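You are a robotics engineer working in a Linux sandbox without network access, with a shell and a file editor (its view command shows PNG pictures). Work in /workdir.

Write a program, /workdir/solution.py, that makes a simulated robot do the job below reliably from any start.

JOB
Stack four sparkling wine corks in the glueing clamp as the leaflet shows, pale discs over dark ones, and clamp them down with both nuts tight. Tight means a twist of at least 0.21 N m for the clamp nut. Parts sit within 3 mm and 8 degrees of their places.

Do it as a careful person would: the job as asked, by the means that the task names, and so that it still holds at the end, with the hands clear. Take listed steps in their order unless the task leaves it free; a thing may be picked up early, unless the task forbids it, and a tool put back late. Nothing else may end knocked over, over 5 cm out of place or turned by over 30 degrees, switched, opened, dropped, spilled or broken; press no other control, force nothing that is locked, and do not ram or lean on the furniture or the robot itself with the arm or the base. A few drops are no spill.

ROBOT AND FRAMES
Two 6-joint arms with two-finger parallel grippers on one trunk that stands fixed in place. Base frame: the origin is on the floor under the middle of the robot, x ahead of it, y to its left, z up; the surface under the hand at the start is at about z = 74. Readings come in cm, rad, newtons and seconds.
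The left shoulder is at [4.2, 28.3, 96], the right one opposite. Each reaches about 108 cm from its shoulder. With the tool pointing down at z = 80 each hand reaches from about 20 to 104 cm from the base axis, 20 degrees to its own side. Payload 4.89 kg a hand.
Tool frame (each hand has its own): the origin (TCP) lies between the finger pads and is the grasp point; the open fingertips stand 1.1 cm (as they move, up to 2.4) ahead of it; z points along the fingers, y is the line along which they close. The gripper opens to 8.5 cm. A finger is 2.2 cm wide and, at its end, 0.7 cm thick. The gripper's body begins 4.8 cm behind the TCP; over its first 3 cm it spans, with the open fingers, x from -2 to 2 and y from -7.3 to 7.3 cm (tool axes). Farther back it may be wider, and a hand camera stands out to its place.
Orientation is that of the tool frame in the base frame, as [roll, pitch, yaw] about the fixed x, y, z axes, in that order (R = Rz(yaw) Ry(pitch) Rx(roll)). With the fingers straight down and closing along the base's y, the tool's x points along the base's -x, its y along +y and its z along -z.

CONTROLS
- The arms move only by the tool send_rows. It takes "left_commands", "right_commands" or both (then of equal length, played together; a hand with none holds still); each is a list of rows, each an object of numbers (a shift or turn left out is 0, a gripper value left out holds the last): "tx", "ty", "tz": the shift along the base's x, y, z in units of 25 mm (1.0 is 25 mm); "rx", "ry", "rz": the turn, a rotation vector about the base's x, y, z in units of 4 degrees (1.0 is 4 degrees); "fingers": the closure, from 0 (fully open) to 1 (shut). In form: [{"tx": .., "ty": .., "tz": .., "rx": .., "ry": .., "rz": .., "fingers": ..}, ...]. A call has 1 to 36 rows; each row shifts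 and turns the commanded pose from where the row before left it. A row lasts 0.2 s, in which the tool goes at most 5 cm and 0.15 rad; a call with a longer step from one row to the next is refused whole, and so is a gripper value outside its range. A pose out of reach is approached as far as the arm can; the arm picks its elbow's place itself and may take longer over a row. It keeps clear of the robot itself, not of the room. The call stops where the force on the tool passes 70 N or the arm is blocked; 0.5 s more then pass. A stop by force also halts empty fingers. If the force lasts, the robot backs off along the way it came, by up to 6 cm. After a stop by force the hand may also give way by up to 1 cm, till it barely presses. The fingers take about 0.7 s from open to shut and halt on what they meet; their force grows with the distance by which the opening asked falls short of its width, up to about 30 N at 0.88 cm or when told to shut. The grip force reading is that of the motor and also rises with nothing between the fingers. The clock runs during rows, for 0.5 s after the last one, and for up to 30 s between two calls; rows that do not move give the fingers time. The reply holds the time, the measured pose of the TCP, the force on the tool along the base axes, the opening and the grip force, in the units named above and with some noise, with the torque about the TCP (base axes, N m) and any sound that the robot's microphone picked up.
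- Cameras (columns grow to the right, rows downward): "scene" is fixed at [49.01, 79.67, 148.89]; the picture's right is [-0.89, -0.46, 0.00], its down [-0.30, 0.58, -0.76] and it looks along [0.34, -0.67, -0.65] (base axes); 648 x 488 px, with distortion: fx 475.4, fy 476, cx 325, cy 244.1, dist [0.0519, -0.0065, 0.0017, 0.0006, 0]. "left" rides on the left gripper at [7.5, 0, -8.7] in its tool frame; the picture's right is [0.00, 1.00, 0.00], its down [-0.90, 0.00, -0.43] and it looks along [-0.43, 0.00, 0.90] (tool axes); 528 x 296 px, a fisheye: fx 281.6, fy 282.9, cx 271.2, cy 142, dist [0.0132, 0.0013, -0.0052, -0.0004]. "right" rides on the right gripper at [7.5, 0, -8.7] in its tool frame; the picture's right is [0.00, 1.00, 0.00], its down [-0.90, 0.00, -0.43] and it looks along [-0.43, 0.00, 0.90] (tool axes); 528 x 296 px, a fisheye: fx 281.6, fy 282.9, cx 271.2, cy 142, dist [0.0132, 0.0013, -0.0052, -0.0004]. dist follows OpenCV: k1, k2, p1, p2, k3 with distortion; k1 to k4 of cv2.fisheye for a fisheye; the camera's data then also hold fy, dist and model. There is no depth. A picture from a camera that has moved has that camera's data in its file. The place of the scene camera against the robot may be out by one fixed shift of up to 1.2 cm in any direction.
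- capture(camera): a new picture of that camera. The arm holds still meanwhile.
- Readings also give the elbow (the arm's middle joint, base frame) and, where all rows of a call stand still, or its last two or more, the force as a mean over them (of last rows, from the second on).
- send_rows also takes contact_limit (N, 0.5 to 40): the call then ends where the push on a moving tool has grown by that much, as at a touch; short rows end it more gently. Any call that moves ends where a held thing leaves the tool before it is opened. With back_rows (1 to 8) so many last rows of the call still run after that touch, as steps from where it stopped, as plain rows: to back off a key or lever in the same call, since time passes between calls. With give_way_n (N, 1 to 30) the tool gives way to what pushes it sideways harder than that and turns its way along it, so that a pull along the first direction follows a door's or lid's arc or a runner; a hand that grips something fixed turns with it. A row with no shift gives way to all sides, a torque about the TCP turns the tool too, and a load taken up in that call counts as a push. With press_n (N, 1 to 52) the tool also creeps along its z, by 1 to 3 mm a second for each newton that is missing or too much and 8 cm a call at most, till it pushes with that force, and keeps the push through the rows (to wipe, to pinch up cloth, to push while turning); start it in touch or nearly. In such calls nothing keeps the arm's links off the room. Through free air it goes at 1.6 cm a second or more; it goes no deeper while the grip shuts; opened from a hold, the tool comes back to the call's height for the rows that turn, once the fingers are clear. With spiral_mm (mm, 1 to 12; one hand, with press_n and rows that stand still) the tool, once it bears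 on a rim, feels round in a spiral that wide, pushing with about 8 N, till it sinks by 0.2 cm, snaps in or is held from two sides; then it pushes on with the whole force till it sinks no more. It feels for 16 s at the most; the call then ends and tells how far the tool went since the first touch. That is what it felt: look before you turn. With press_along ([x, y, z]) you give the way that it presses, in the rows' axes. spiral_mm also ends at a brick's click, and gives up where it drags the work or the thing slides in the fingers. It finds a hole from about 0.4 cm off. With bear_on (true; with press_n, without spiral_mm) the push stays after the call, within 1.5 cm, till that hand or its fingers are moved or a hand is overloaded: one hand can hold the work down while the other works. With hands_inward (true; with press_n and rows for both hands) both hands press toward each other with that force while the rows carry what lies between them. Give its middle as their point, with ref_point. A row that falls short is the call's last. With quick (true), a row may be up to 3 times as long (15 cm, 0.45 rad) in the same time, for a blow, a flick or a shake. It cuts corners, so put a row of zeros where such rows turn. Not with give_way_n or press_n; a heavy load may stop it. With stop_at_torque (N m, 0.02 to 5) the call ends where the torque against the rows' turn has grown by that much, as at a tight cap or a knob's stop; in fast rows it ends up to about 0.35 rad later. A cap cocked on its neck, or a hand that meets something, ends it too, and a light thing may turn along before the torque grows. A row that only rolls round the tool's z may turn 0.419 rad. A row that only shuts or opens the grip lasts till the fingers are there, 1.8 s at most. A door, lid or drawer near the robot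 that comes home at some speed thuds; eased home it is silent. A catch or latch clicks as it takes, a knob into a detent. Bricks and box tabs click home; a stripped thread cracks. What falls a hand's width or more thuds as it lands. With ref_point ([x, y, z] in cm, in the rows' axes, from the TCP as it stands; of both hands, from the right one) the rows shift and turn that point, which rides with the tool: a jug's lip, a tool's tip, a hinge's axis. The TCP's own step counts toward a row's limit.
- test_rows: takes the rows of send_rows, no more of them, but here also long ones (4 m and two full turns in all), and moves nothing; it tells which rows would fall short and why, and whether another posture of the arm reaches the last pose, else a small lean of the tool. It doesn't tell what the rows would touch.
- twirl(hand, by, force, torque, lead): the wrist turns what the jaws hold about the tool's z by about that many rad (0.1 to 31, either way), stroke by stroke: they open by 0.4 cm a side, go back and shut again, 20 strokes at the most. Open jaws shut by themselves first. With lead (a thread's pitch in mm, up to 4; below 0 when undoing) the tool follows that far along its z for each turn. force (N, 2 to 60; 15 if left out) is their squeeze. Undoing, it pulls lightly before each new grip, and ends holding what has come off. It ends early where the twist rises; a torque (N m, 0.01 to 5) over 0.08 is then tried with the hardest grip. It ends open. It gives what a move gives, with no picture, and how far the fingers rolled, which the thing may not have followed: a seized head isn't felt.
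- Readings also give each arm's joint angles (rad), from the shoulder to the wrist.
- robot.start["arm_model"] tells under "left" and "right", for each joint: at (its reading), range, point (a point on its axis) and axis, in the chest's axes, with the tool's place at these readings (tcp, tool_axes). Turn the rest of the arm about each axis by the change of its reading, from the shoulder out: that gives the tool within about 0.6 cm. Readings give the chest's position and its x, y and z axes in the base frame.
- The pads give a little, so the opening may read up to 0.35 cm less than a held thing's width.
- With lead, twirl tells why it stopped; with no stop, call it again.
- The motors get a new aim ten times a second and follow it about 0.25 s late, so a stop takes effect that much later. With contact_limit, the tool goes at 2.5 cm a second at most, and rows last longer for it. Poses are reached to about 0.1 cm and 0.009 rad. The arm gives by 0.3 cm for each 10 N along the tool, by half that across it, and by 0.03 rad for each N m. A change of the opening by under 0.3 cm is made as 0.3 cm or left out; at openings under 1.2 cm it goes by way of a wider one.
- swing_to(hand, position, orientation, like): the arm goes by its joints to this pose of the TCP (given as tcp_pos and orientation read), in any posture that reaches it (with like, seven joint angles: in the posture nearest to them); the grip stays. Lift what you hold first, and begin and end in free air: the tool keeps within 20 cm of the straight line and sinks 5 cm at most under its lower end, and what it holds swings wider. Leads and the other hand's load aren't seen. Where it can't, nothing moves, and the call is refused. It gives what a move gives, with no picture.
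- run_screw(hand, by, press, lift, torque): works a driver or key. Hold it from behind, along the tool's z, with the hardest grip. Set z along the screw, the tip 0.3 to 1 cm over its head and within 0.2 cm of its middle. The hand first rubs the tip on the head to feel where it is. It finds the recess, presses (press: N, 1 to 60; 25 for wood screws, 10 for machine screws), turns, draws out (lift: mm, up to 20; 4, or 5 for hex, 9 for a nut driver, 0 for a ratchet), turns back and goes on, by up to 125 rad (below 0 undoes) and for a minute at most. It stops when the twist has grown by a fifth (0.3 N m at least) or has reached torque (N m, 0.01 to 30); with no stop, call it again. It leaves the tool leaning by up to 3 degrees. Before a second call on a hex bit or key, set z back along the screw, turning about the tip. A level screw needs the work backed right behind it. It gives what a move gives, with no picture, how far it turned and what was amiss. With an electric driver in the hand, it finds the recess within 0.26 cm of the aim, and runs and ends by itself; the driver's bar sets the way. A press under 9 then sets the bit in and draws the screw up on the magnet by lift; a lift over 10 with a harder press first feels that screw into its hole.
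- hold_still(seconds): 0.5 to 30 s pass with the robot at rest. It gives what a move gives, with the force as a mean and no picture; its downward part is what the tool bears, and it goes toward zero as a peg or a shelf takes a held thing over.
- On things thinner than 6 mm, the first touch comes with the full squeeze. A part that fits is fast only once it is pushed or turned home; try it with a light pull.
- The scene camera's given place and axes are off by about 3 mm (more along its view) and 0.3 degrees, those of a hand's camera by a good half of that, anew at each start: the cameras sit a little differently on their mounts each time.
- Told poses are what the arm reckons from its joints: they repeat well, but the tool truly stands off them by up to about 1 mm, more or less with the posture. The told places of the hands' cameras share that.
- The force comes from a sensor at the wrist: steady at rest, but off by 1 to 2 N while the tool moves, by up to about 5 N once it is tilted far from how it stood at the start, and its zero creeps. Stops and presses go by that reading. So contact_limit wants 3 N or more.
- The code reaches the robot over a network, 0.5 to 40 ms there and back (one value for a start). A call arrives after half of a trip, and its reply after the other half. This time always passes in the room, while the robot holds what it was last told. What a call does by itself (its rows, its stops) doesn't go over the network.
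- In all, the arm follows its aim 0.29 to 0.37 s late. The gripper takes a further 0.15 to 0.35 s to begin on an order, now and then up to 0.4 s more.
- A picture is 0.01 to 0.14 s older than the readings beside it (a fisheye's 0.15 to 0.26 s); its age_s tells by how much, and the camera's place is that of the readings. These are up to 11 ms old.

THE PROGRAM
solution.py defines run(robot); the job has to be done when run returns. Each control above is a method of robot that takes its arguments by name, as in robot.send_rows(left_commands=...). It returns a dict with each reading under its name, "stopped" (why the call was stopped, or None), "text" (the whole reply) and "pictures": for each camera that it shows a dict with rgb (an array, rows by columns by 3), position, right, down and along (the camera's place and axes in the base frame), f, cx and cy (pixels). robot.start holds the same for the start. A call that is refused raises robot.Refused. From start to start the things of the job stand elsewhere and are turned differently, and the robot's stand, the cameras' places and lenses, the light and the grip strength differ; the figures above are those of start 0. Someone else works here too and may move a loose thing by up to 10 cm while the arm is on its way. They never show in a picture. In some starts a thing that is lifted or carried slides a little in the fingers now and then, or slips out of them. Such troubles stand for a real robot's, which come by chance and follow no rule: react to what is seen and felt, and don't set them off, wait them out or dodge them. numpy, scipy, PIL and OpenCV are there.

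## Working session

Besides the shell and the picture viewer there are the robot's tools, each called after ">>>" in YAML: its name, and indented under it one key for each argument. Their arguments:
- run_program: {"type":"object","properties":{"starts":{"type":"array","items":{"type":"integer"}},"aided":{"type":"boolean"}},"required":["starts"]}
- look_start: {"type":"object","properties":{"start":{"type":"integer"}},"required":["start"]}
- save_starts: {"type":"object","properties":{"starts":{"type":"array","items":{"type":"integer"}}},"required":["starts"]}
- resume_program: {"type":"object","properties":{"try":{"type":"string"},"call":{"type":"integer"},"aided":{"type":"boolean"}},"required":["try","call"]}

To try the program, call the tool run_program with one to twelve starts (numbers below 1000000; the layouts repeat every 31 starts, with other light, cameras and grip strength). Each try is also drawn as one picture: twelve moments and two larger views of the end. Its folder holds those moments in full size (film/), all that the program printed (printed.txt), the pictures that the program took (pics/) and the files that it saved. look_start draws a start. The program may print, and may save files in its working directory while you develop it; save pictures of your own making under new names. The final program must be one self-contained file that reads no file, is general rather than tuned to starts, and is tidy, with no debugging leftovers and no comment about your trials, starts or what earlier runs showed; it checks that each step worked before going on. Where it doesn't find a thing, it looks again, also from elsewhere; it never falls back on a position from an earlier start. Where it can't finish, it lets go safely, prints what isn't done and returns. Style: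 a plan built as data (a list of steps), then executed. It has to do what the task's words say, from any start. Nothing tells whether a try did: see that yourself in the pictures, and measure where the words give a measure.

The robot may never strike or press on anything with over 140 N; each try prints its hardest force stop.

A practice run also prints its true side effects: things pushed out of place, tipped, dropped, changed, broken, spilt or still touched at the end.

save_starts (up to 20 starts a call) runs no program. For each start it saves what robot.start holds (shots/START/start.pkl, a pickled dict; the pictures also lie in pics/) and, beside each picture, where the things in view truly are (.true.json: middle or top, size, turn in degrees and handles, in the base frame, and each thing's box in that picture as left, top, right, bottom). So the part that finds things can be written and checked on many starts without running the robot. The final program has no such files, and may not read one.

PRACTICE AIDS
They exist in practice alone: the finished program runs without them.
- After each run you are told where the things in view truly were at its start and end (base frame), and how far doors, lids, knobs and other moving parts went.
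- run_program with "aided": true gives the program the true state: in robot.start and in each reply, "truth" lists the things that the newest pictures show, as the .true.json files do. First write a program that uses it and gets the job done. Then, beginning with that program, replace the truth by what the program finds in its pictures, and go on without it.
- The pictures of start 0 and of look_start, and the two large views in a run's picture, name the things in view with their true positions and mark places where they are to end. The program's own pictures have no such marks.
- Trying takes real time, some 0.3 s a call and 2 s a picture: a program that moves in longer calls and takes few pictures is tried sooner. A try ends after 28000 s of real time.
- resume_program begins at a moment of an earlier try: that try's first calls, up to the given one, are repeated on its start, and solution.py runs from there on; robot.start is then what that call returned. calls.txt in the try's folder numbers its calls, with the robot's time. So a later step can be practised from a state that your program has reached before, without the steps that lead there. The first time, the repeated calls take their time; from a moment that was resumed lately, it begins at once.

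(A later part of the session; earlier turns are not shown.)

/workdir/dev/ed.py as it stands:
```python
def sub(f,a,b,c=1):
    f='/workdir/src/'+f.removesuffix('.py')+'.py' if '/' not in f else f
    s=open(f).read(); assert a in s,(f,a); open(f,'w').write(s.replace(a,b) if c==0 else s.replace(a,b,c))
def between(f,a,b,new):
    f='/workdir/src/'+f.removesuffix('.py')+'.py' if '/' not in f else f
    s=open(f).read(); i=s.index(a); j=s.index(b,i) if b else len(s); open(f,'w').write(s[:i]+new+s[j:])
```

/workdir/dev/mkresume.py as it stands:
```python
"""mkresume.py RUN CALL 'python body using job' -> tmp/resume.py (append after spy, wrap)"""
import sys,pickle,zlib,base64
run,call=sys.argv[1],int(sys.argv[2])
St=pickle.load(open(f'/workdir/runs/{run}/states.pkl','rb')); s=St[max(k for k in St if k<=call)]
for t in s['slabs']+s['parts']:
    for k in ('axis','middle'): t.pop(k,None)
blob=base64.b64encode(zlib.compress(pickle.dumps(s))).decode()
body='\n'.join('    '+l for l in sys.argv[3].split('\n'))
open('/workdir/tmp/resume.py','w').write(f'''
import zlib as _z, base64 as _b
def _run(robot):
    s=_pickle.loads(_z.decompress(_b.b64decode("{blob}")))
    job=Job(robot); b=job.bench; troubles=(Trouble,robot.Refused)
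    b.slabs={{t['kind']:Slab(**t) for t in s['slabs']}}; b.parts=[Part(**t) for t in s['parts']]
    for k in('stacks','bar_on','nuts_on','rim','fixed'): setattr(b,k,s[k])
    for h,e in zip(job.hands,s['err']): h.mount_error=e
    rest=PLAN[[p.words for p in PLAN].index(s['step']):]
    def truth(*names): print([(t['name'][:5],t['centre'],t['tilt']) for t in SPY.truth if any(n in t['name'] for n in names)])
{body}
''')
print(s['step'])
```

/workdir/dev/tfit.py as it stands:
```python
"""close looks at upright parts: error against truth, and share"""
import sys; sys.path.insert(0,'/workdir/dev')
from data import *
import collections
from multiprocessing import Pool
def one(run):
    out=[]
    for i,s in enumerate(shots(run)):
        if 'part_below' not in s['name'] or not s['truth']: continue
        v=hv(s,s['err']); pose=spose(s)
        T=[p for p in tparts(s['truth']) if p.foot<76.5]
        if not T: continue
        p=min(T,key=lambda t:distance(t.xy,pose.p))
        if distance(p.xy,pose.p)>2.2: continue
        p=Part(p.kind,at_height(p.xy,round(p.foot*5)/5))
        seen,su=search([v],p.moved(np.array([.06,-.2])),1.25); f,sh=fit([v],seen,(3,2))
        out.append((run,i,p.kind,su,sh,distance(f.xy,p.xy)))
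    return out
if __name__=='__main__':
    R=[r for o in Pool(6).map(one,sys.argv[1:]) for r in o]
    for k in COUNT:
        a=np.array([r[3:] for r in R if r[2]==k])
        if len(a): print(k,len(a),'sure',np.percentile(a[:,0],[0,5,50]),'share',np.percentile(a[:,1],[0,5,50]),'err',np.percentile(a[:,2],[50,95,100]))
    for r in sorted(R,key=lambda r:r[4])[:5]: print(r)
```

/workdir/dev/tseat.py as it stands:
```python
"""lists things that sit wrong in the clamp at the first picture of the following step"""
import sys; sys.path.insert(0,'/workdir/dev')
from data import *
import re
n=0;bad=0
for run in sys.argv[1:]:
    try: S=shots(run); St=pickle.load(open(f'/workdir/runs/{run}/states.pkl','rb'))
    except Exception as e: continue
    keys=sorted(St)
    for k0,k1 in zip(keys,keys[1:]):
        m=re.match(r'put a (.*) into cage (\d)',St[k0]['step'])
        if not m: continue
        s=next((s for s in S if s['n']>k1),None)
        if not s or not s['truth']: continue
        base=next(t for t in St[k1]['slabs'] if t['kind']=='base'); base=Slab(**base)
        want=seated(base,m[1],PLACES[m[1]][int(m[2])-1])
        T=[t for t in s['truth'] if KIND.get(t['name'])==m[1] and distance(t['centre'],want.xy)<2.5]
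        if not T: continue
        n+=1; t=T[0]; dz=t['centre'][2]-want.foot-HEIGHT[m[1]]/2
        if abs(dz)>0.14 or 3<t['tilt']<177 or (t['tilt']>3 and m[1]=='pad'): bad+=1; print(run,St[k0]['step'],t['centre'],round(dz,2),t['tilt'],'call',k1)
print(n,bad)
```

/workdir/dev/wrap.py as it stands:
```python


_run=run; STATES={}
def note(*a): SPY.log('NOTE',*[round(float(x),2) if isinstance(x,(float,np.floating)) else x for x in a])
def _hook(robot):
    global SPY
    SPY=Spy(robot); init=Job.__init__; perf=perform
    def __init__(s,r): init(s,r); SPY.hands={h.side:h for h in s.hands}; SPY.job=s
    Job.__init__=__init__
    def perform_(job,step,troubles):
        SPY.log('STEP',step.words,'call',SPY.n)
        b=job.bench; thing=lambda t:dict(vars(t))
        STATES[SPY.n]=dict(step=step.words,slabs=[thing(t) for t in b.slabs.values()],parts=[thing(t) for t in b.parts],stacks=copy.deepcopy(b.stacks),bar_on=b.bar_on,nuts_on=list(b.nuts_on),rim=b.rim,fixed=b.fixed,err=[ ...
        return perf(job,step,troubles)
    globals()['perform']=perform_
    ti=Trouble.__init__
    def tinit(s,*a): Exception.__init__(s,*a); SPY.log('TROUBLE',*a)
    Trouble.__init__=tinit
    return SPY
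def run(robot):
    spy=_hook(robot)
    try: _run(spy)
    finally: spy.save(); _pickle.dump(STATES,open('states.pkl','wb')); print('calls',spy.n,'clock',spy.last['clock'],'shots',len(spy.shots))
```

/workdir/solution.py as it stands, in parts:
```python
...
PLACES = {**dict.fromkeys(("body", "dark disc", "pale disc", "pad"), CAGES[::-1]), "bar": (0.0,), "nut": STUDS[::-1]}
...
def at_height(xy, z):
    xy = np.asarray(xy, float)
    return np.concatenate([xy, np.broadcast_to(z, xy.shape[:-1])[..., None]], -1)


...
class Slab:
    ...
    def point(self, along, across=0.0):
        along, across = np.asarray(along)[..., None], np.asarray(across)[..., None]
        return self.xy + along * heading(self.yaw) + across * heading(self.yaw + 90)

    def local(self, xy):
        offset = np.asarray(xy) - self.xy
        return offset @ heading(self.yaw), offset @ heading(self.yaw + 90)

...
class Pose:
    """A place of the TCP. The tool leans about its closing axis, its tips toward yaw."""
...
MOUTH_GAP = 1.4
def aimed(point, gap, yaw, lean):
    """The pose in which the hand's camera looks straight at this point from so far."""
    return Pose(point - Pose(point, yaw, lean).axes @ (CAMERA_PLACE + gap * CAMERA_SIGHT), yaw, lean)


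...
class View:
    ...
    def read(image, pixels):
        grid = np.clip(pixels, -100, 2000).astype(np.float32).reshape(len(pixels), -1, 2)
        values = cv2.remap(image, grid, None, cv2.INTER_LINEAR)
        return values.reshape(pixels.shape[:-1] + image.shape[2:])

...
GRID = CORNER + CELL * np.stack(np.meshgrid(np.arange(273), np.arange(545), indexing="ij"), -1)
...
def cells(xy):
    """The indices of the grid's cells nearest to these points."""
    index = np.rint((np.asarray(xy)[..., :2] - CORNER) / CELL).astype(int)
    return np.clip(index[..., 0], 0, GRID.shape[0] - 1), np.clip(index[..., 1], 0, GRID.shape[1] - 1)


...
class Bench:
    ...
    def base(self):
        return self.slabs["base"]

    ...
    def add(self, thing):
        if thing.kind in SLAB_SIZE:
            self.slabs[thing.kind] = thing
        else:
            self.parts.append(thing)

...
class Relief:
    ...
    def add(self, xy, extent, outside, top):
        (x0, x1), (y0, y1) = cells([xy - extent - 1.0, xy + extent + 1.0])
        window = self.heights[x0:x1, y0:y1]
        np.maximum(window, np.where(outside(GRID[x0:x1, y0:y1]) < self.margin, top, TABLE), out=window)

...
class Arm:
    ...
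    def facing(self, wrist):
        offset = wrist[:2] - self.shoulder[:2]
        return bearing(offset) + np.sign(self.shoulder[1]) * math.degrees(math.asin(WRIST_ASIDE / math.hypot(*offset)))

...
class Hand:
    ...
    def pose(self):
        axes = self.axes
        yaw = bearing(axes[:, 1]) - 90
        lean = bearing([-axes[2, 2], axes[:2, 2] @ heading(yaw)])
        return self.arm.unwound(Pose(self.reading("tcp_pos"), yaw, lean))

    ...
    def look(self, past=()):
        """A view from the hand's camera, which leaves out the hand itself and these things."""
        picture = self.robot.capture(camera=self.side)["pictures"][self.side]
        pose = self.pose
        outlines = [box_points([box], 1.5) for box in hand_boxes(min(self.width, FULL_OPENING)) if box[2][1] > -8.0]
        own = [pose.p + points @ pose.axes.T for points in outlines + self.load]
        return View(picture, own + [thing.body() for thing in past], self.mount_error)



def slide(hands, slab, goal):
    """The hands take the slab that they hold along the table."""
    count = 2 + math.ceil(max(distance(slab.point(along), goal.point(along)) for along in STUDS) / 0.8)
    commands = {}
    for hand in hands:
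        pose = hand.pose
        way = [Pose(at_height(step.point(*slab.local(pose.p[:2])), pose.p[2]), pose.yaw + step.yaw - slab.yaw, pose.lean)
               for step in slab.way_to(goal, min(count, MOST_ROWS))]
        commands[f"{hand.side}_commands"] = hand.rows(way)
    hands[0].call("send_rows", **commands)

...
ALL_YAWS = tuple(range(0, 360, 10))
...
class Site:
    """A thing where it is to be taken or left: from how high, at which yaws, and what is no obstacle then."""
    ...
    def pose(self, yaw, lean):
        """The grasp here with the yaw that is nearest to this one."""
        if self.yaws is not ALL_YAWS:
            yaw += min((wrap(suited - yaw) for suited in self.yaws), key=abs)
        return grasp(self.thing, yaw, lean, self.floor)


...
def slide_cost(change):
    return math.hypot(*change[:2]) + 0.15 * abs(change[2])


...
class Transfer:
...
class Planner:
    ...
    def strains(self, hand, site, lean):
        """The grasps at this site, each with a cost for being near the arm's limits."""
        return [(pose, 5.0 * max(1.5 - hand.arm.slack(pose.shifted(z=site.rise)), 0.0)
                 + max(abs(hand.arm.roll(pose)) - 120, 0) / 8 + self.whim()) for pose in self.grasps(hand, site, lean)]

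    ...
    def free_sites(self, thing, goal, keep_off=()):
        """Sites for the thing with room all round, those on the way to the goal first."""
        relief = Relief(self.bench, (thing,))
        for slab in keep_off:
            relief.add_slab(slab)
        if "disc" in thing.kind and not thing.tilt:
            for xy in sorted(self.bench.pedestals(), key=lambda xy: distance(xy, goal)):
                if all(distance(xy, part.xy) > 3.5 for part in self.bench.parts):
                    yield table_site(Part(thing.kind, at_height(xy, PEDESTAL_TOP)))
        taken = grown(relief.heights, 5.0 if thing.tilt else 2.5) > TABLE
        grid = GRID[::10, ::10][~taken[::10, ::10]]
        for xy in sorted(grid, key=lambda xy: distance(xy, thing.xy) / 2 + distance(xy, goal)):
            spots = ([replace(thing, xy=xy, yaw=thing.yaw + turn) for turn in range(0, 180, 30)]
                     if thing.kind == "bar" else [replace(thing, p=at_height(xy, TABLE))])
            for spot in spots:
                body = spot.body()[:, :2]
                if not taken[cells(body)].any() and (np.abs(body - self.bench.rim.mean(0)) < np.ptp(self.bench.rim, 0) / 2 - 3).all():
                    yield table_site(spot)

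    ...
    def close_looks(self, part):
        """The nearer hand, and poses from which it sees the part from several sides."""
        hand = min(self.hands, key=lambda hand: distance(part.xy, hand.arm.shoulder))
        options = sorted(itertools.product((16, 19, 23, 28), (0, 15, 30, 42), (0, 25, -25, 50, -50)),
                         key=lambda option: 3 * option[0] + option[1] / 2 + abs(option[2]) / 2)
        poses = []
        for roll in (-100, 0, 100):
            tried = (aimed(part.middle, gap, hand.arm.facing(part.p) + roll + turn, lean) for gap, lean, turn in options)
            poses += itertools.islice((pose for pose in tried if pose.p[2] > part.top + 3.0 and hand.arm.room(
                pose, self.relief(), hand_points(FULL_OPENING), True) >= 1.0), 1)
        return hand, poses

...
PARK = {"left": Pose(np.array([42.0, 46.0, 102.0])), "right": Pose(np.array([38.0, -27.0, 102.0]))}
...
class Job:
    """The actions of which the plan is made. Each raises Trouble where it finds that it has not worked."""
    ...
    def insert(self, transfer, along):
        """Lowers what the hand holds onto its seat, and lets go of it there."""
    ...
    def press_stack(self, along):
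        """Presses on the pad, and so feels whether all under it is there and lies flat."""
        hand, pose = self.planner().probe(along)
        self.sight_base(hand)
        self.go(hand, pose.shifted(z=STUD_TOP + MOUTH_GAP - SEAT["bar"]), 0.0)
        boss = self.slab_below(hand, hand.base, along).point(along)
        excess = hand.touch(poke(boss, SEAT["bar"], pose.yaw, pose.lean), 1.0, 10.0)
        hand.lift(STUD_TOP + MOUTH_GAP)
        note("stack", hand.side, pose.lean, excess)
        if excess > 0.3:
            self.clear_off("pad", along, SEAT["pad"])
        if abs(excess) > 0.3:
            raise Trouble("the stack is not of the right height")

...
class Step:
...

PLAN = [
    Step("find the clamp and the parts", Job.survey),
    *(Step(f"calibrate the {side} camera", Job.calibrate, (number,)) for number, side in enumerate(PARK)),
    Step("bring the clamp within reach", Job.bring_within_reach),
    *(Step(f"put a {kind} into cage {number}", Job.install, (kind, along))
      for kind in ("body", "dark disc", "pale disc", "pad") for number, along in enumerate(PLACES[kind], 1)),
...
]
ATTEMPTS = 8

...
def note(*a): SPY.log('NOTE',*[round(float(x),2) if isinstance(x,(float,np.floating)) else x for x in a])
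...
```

```bash
cd /workdir; cat runs/028_start55/log.txt | cut -c1-190; cat tmp/dry.txt
```

```text
  #1 t1677.5 r move<travel<go<sight 20r  [38.01, -27.02, 102.03] y0.1 l0.2 F[1.3, -0.1, -1.7] g0.1 w2.6
  #2 t1681.6 l move<travel<go<sight 17r  [84.58, 6.89, 88.78] y-2.0 l-0.2 F[-0.4, 0.6, -0.4] g0.0 w8.51
  #3 shot 0 left look<slab_seen<sight<sight_base
NOTE slab base 1 0.95 [87.95  6.85] 88.23 [-0.01  0.07]
  #4 t1683.2 l move<travel<go<press_stack 5r  [88.31, 15.27, 88.79] y-9.3 l0.2 F[0.2, 0.9, -0.5] g17.5 w0.0
  #5 shot 1 left look<slab_seen<slab_below<press_stack
NOTE slab base 2 0.96 [87.81  6.87] 88.17 [-0.14  0.02]
  #6 t1684.5 l move<touch<press_stack 3r  [88.12, 15.23, 85.95] y-9.3 l0.2 F[-0.2, 1.0, -0.7] g17.6 w0.0
  #7 t1689.8 l touch<press_stack 26r contact_limit=10.0 [88.13, 15.26, 84.86] y-8.8 l-0.5 F[-0.7, 0.5, 2.9] g12.0 w0.0 STOP stopped in row 24 (left hand): the force on the tool changed
  #8 t1691.0 l move<touch<press_stack 3r  [88.01, 15.2, 85.79] y-9.3 l0.2 F[-0.2, 0.6, -1.0] g17.2 w0.0
  #9 t1691.7 l lift<press_stack 1r  [88.02, 15.2, 88.84] y-9.3 l0.2 F[-0.6, 1.6, -0.2] g17.0 w0.0
  #10 t1692.9 l move<lift<press_stack 3r  [88.01, 15.21, 88.75] y-9.3 l0.2 F[-0.6, 1.1, -0.4] g17.3 w0.0
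NOTE stack left 0 -0.11
  #11 shot 2 left look
  #12 t1694.4 l move<travel<go<press_stack 4r  [88.04, 9.71, 88.74] y-12.6 l0.2 F[-0.8, 0.7, -0.3] g18.1 w0.0
  #13 shot 3 left look<slab_seen<slab_below<press_stack
NOTE slab base 2 0.95 [87.81  6.86] 88.19 [-0.14  0.01]
  #14 t1695.6 l move<touch<press_stack 3r  [87.9, 9.62, 86.02] y-13.1 l-0.1 F[-0.6, 0.8, -0.1] g17.4 w0.0
  #15 t1699.0 l touch<press_stack 26r contact_limit=10.0 [87.91, 9.51, 85.58] y-12.6 l0.2 F[-1.7, 0.3, 2.4] g17.8 w0.0 STOP stopped in row 15 (left hand): the force on the tool changed
  #16 t1700.2 l move<touch<press_stack 3r  [87.89, 9.76, 85.88] y-13.1 l-0.2 F[-0.6, 0.9, -0.9] g17.5 w0.0
  #17 t1701.2 l lift<press_stack 1r  [87.87, 9.8, 88.75] y-13.1 l-0.2 F[-0.1, 0.6, 0.3] g18.1 w0.0
  #18 t1702.3 l move<lift<press_stack 3r  [87.92, 9.72, 88.77] y-13.1 l-0.3 F[-0.4, 1.6, -0.4] g17.3 w0.0
NOTE stack left 0 0.61
  #19 t1706.2 l move<travel<go<gauge 16r  [88.05, 9.67, 88.96] y88.4 l0.3 F[-0.4, 1.0, -0.2] g0.0 w5.57
  #20 shot 4 left look<slab_seen<slab_below<gauge
NOTE slab base 2 1.0 [87.76  7.01] 88.04 [-0.19  0.16]
  #21 t1710.2 l feel<gauge<clear_off<press_stack 17r contact_limit=6.0 [87.86, 9.8, 82.74] y88.4 l-0.1 F[-0.9, 0.7, 0.3] g0.0 w5.57
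  #22 t1712.2 l grip<gauge<clear_off<press_stack 1r  [87.86, 9.79, 82.75] y88.4 l-0.1 F[-0.9, 0.6, 0.3] g21.0 w3.0
NOTE gauge 2.8 80.2 3.0
  #23 t1713.0 l grip<clear_off<press_stack 1r  [87.86, 9.79, 82.75] y88.4 l-0.1 F[-0.9, 1.0, 0.1] g20.7 w3.0
TROUBLE a part has fallen onto the clamp
  #24 t1714.3 l lift<let_go 3r  [87.87, 9.85, 91.57] y88.4 l-0.4 F[-0.3, 1.3, 0.1] g20.6 w3.0
  #25 t1715.5 l move<lift<let_go 3r  [87.84, 9.81, 91.57] y88.4 l-0.1 F[-0.8, 0.9, -1.3] g21.3 w3.0
  #26 t1717.5 l move<travel<go<set_down 7r  [74.49, 15.47, 82.44] y89.8 l0.1 F[-1.0, 0.8, 0.0] g21.1 w3.0
  #27 t1720.9 l feel<set_down<let_go 14r contact_limit=6.0 [74.49, 15.48, 76.53] y89.8 l0.1 F[-0.8, 0.6, 1.3] g21.0 w3.0
  #28 t1722.1 l grip<release<set_down<let_go 1r  [74.5, 15.48, 76.44] y89.8 l0.1 F[-0.4, 0.5, -0.2] g0.1 w4.09
  #29 t1723.5 l move<rise<set_down<let_go 4r  [74.5, 15.45, 82.45] y89.8 l0.1 F[-0.8, 1.4, -1.1] g0.1 w4.09
  #30 shot 5 left look
  #31 t1727.3 l move<travel<go<press_stack 16r  [87.99, 9.62, 88.72] y-12.8 l0.1 F[-0.6, 1.1, 0.0] g14.3 w0.0
  #32 shot 6 left look<slab_seen<slab_below<press_stack
NOTE slab base 2 0.94 [87.83  6.91] 88.23 [-0.13  0.06]
  #33 t1728.6 l move<touch<press_stack 3r  [87.93, 9.73, 85.98] y-12.7 l-0.1 F[0.2, 0.7, -0.6] g13.9 w0.0
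  #34 t1734.3 l touch<press_stack 26r contact_limit=10.0 [87.93, 9.75, 83.95] y-12.7 l-0.1 F[-0.5, 1.0, 0.0] g13.5 w0.0
  #35 t1735.5 l move<touch<press_stack 3r  [87.92, 9.63, 85.95] y-12.7 l-0.1 F[-0.8, 1.6, -0.4] g13.8 w0.0
  #36 t1736.3 l lift<press_stack 1r  [87.95, 9.71, 88.72] y-12.7 l-0.1 F[-0.3, 1.2, -1.1] g13.5 w0.0
  #37 t1737.5 l move<lift<press_stack 3r  [87.91, 9.65, 88.78] y-12.7 l-0.1 F[-0.4, 0.7, -0.2] g13.4 w0.0
NOTE stack left 0 -1.02
TROUBLE the stack is not of the right height
  #38 t1738.9 l grip<release<let_go 1r  [87.91, 9.65, 88.77] y-12.7 l-0.1 F[-0.5, 0.6, -0.3] g0.2 w1.09
  #39 t1739.7 l lift<let_go 1r  [87.89, 9.65, 91.41] y-12.7 l-0.1 F[-0.7, 1.5, -0.7] g0.0 w1.09
  #40 t1740.9 l move<lift<let_go 3r  [87.89, 9.65, 91.44] y-12.7 l-0.1 F[-0.1, 1.5, -0.5] g0.1 w1.09
  #41 shot 7 left look
025_start0 L0 rows 1944 routes 85 15s
025_start1 L1 rows 1999 routes 90 15s
025_start2 L2 rows 2341 routes 104 30s
025_start3 L3 rows 2110 routes 90 19s
025_start4 L4 rows 2103 routes 90 13s
025_start5 L5 rows 2045 routes 90 16s
025_start6 L6 rows 2089 routes 90 15s
025_start7 L7 rows 2222 routes 100 32s
024_start8 L8 rows 2040 routes 90 16s
027_start40 L9 rows 2133 routes 102 33s
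025_start10 L10 rows 2305 routes 105 27s
025_start11 L11 rows 2014 routes 88 15s
025_start12 L12 rows 2055 routes 90 17s
027_start44 L13 rows 2087 routes 90 18s
027_start45 L14 rows 1816 routes 79 14s
027_start46 L15 rows 2051 routes 88 15s
027_start47 L16 rows 2355 routes 105 28s
027_start48 L17 rows 2002 routes 88 22s
024_start18 L18 rows 2037 routes 90 17s
  TOUCH -24.6 find the clamp and the parts Pose(p=array([ 60.71, -43.27, 106.33]), yaw=np.float64(-0.033956549408426184), lean=-1.6917452190891106e-19) Pose(p=array([ 38., -27., 102.]), yaw=0.0, lean=0.0)
027_start50 L19 rows 2459 routes 109 29s
024_start20 L20 rows 2072 routes 88 16s
027_start52 L21 rows 2291 routes 102 21s
027_start53 L22 rows 1982 routes 86 12s
024_start23 L23 rows 2008 routes 94 50s
027_start55 L24 rows 2485 routes 109 36s
027_start56 L25 rows 2517 routes 111 37s
027_start57 L26 rows 2070 routes 88 18s
020_start27 L27 rows 2295 routes 105 27s
024_start29 L29 rows 2016 routes 99 27s
```

```bash
cd /workdir
cat > dev/build.sh <<'E'
#!/bin/sh
# no arguments: the final file (note() lines stripped); else src + the dev files given
cd /workdir && python3 - "$@" <<'P'
import sys,glob,re,ast
s='\n\n\n'.join(open(f).read().strip('\n') for f in sorted(glob.glob('src/*.py')))+'\n'
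if len(sys.argv)==1: s=re.sub(r'^ +note\(.*\n','',s,flags=re.M)
s+=''.join(open(f).read() for f in sys.argv[1:])
ast.parse(s); open('solution.py','w').write(s)
P
E
sh dev/build.sh; awk 'length>120 {print FILENAME":"FNR": "$0}' solution.py; python3 -m pyflakes solution.py; python3 -m pycodestyle --max-line-length=120 solution.py | head; grep -n "note(" solution.py; wc solution.py
python3 - <<'E'
import ast,re
s=open('/workdir/solution.py').read(); t=ast.parse(s)
names=set()
for n in ast.walk(t):
    if isinstance(n,(ast.FunctionDef,ast.ClassDef)): names.add(n.name)
    if isinstance(n,ast.Import) or isinstance(n,ast.ImportFrom): names|={a.asname or a.name for a in n.names}
for n in t.body:
    if isinstance(n,ast.Assign): names|={x.id for x in n.targets if isinstance(x,ast.Name)}
print([n for n in names if len(re.findall(r'\b'+n+r'\b',s))<2])
print([m.start() for m in re.finditer(r'\n\n\n\n',s)])
E
```

```text
solution.py:1180:         way = [Pose(at_height(step.point(*slab.local(pose.p[:2])), pose.p[2]), pose.yaw + step.yaw - slab.yaw, pose.lean)
solution.py:1227:     return Site(thing, mouth + MOUTH_GAP - thing.foot, ALL_YAWS if kind == "nut" else (base.yaw, base.yaw + 180), (along,))
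solution.py:1297:             found += [Transfer(hand, source, pick, target, place, cost + first + second + abs(pick.yaw - place.yaw) / 30)
solution.py:1298:                       for pick, first in (self.strains(hand, source, lean) if places else ()) for place, second in places]
solution.py:1317:                 if not taken[cells(body)].any() and (np.abs(body - self.bench.rim.mean(0)) < np.ptp(self.bench.rim, 0) / 2 - 3).all():
solution.py:1447:                 yield slide_cost(change) + sum(12.0 if thing.kind == "bar" else 5.0 for thing in blocking), way, blocking
solution.py:1479:             tried = (aimed(part.middle, gap, hand.arm.facing(part.p) + roll + turn, lean) for gap, lean, turn in options)
solution.py:1883:     *(Step(f"set a nut on stud {number}", Job.install, ("nut", along)) for number, along in enumerate(PLACES["nut"], 1)),
 1914 10636 90300 solution.py
[]
[53604]
python3.13: No module named pyflakes
python3.13: No module named pycodestyle
```

```bash
cd /workdir && cat > tmp/p6.py <<'E'
import sys; sys.path.insert(0,'dev')
from ed import *
sub('g_hand','''self.mount_error)



def slide''','''self.mount_error)


def slide''')
sub('g_hand','''        pose = hand.pose
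        way = [Pose(at_height(step.point(*slab.local(pose.p[:2])), pose.p[2]), pose.yaw + step.yaw - slab.yaw, pose.lean)
''','''        pose = hand.pose
        spot = slab.local(pose.p[:2])
        way = [Pose(at_height(step.point(*spot), pose.p[2]), pose.yaw + step.yaw - slab.yaw, pose.lean)
''')
sub('h_plan','''    return Site(thing, mouth + MOUTH_GAP - thing.foot, ALL_YAWS if kind == "nut" else (base.yaw, base.yaw + 180), (along,))
''','''    yaws = ALL_YAWS if kind == "nut" else (base.yaw, base.yaw + 180)
    return Site(thing, mouth + MOUTH_GAP - thing.foot, yaws, (along,))
''')
sub('h_plan','''            found += [Transfer(hand, source, pick, target, place, cost + first + second + abs(pick.yaw - place.yaw) / 30)
                      for pick, first in (self.strains(hand, source, lean) if places else ()) for place, second in places]
''','''            picks = self.strains(hand, source, lean) if places else ()
            for (pick, first), (place, second) in itertools.product(picks, places):
                strain = first + second + abs(pick.yaw - place.yaw) / 30
                found.append(Transfer(hand, source, pick, target, place, cost + strain))
''')
sub('h_plan','''                if not taken[cells(body)].any() and (np.abs(body - self.bench.rim.mean(0)) < np.ptp(self.bench.rim, 0) / 2 - 3).all():
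''','''                if not taken[cells(body)].any() and ((body > near + 3.0) & (body < far - 3.0)).all():
''')
sub('h_plan','''        grid = GRID[::10, ::10][~taken[::10, ::10]]
''','''        grid, (near, far) = GRID[::10, ::10][~taken[::10, ::10]], self.bench.rim
''')
sub('h_plan','''                yield slide_cost(change) + sum(12.0 if thing.kind == "bar" else 5.0 for thing in blocking), way, blocking
''','''                clearing = sum(12.0 if thing.kind == "bar" else 5.0 for thing in blocking)
                yield slide_cost(change) + clearing, way, blocking
''')
sub('h_plan','''        for roll in (-100, 0, 100):
            tried = (aimed(part.middle, gap, hand.arm.facing(part.p) + roll + turn, lean) for gap, lean, turn in options)
''','''        for yaw in hand.arm.facing(part.p) + np.array([-100, 0, 100]):
            tried = (aimed(part.middle, gap, yaw + turn, lean) for gap, lean, turn in options)
''')
between('i_job','PLAN = [','ATTEMPTS','''STUD_ORDER = tuple(enumerate(PLACES["nut"], 1))
PLAN = [
    Step("find the clamp and the parts", Job.survey),
    *(Step(f"calibrate the {side} camera", Job.calibrate, (number,)) for number, side in enumerate(PARK)),
    Step("bring the clamp within reach", Job.bring_within_reach),
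    *(Step(f"put a {kind} into cage {number}", Job.install, (kind, along))
      for kind in ("body", "dark disc", "pale disc", "pad") for number, along in enumerate(PLACES[kind], 1)),
    Step("keep the clamp within reach", Job.bring_within_reach),
    Step("lay the bar on the pads", Job.install, ("bar", 0.0)),
    *(Step(f"set a nut on stud {number}", Job.install, ("nut", along)) for number, along in STUD_ORDER),
    *(Step(f"run nut {number} down", Job.run_nut_down, (along,)) for number, along in STUD_ORDER),
    Step("tighten both nuts", Job.tighten),
    Step("take the hands clear", Job.park),
]
''')
sub('i_job','''        """Presses on the pad, and so feels whether all under it is there and lies flat."""''','''        """Presses on the pad, and so feels whether all under it is there and lies flat; takes off one that jams."""''')
E
python3 tmp/p6.py; sh dev/build.sh; awk 'length>120 {print FILENAME":"FNR": "$0}' solution.py; python3 dev/dry.py 24 23; sed -n 1,60p dev/tpad.py; cat dev/fault.py
```

```text
027_start55 L24 rows 2485 routes 109 25s
024_start23 L23 rows 2008 routes 94 37s
import sys; sys.path.insert(0,'dev')
from tfall import *
from multiprocessing import Pool
def cases():
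    for run in RUNS:
        rec,S,b=load(run)
        for t,i,j in rec['close']:
            if j>i: yield run,t,list(range(i,j)),0
    for run in sorted(glob.glob('runs/02[4-9]_*')):
        run=run[5:]
        try: S=shots(run)
        except Exception: continue
        idx=[i for i,s in enumerate(S) if s['name'].startswith('look<inspect')]
        groups=[]
        for i in idx:
            if groups and groups[-1][-1]==i-1 and len(groups[-1])<3: groups[-1].append(i)
            else: groups.append([i])
        for g in groups:
            s=S[g[0]]; 
            aim=lambda s:s['position']+np.array(s['along'])*(s['position'][2]-75.3)/-s['along'][2]
            T=[t for i in g for t in S[i]['truth'] or [] if t['name'] in KIND and distance(t['centre'],aim(s))<2.5 and t['centre'][2]<78]
            if T: yield run,T[0],g,s['n']
def one(c):
    run,t,g,n=c; kind=KIND[t['name']]
    if len(sys.argv)>1 and kind!=sys.argv[1]: return None
    S=shots(run); b=state(run,n); V=[hvb(S[i],b) for i in g]; b.missing=lambda:[kind]
    xy=np.array(t['centre'][:2])+[.4,-.3]
    p,s=b.identify(V,xy); up=max(search(V,q,1.5)[1] for q in b.rest_poses(xy) if not q.tilt)
    return f"{run:12} {kind:9} true t{t['tilt']:<3} n{len(V)} -> t{p.tilt:<3} y{p.yaw%360:3.0f} {s:.2f} (up {up:.2f}) d{distance(p.on_axis(HEIGHT[kind]/2),t['centre']):.2f}"
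if __name__=='__main__':
    with Pool(8) as P:
        for r in P.imap(one,list(cases())):
            if r: print(r,flush=True)

# dev only: lets a carried part fall now and then, to exercise the recovery
def _faults(job,robot):
    rng=np.random.default_rng(int(robot.start['left_tcp_pos'][0]*100))
    todo={k:int(rng.integers(0,4 if k!='nut' else 2)) for k in rng.choice(['body','dark disc','pale disc','pad','pad','body','nut'],3,replace=False)}
    seen={}; take=Job.take; SPY.log('NOTE faults',todo)
    def take_(s,t):
        take(s,t); k=t.source.thing.kind; h=t.hand; seen[k]=seen.get(k,-1)+1
        if todo.get(k)!=seen[k]: return
        p=h.pose; rel=Relief(s.bench); sh=np.concatenate([h.shape(),h.shape(6.0)])
        if rng.random()<.25:
            g=t.place.shifted(rng.normal(0,.5,2)+s.bench.base.point(rng.choice([0,0,2.8,-5.6]))-s.bench.base.xy,t.target.rise); s.go(h,g); rows=[dict(STILL) for _ in range(5)]
        else:
            for n in range(200):
                d=unit(s.bench.base.xy-p.p[:2])*rng.uniform(0,12)+rng.normal(0,2,2)
                g=replace(p.shifted(d,rng.uniform(0,1)),lean=float(np.clip(p.lean+rng.choice([-1,1])*rng.uniform(0 if 'disc' in k or n>100 else 40,70),-56,45)))
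                if 68<g.p[0] and (n>100 or 'disc' in k or abs(g.lean-p.lean)>38) and all(h.arm.room(q,rel,sh)>.5 for q in p.way_to(g,2.0)): break
            rows=h.rows(p.way_to(g,2.0))+[dict(STILL) for _ in range(5)]
        rows[-5]['fingers']=.3; h.held,h.load=None,[]; h.send(rows); note('DROP',k,h.pose.p)
        raise Trouble('the part slipped out of the fingers')
    Job.take=take_
_run0=_run
def _run(robot): _faults(None,robot); _run0(robot)
```

```bash
cd /workdir && cp -r src tmp/src_ctx7b && sh dev/build.sh dev/spy.py dev/wrap.py dev/fault.py
```

```text
(no output)
```

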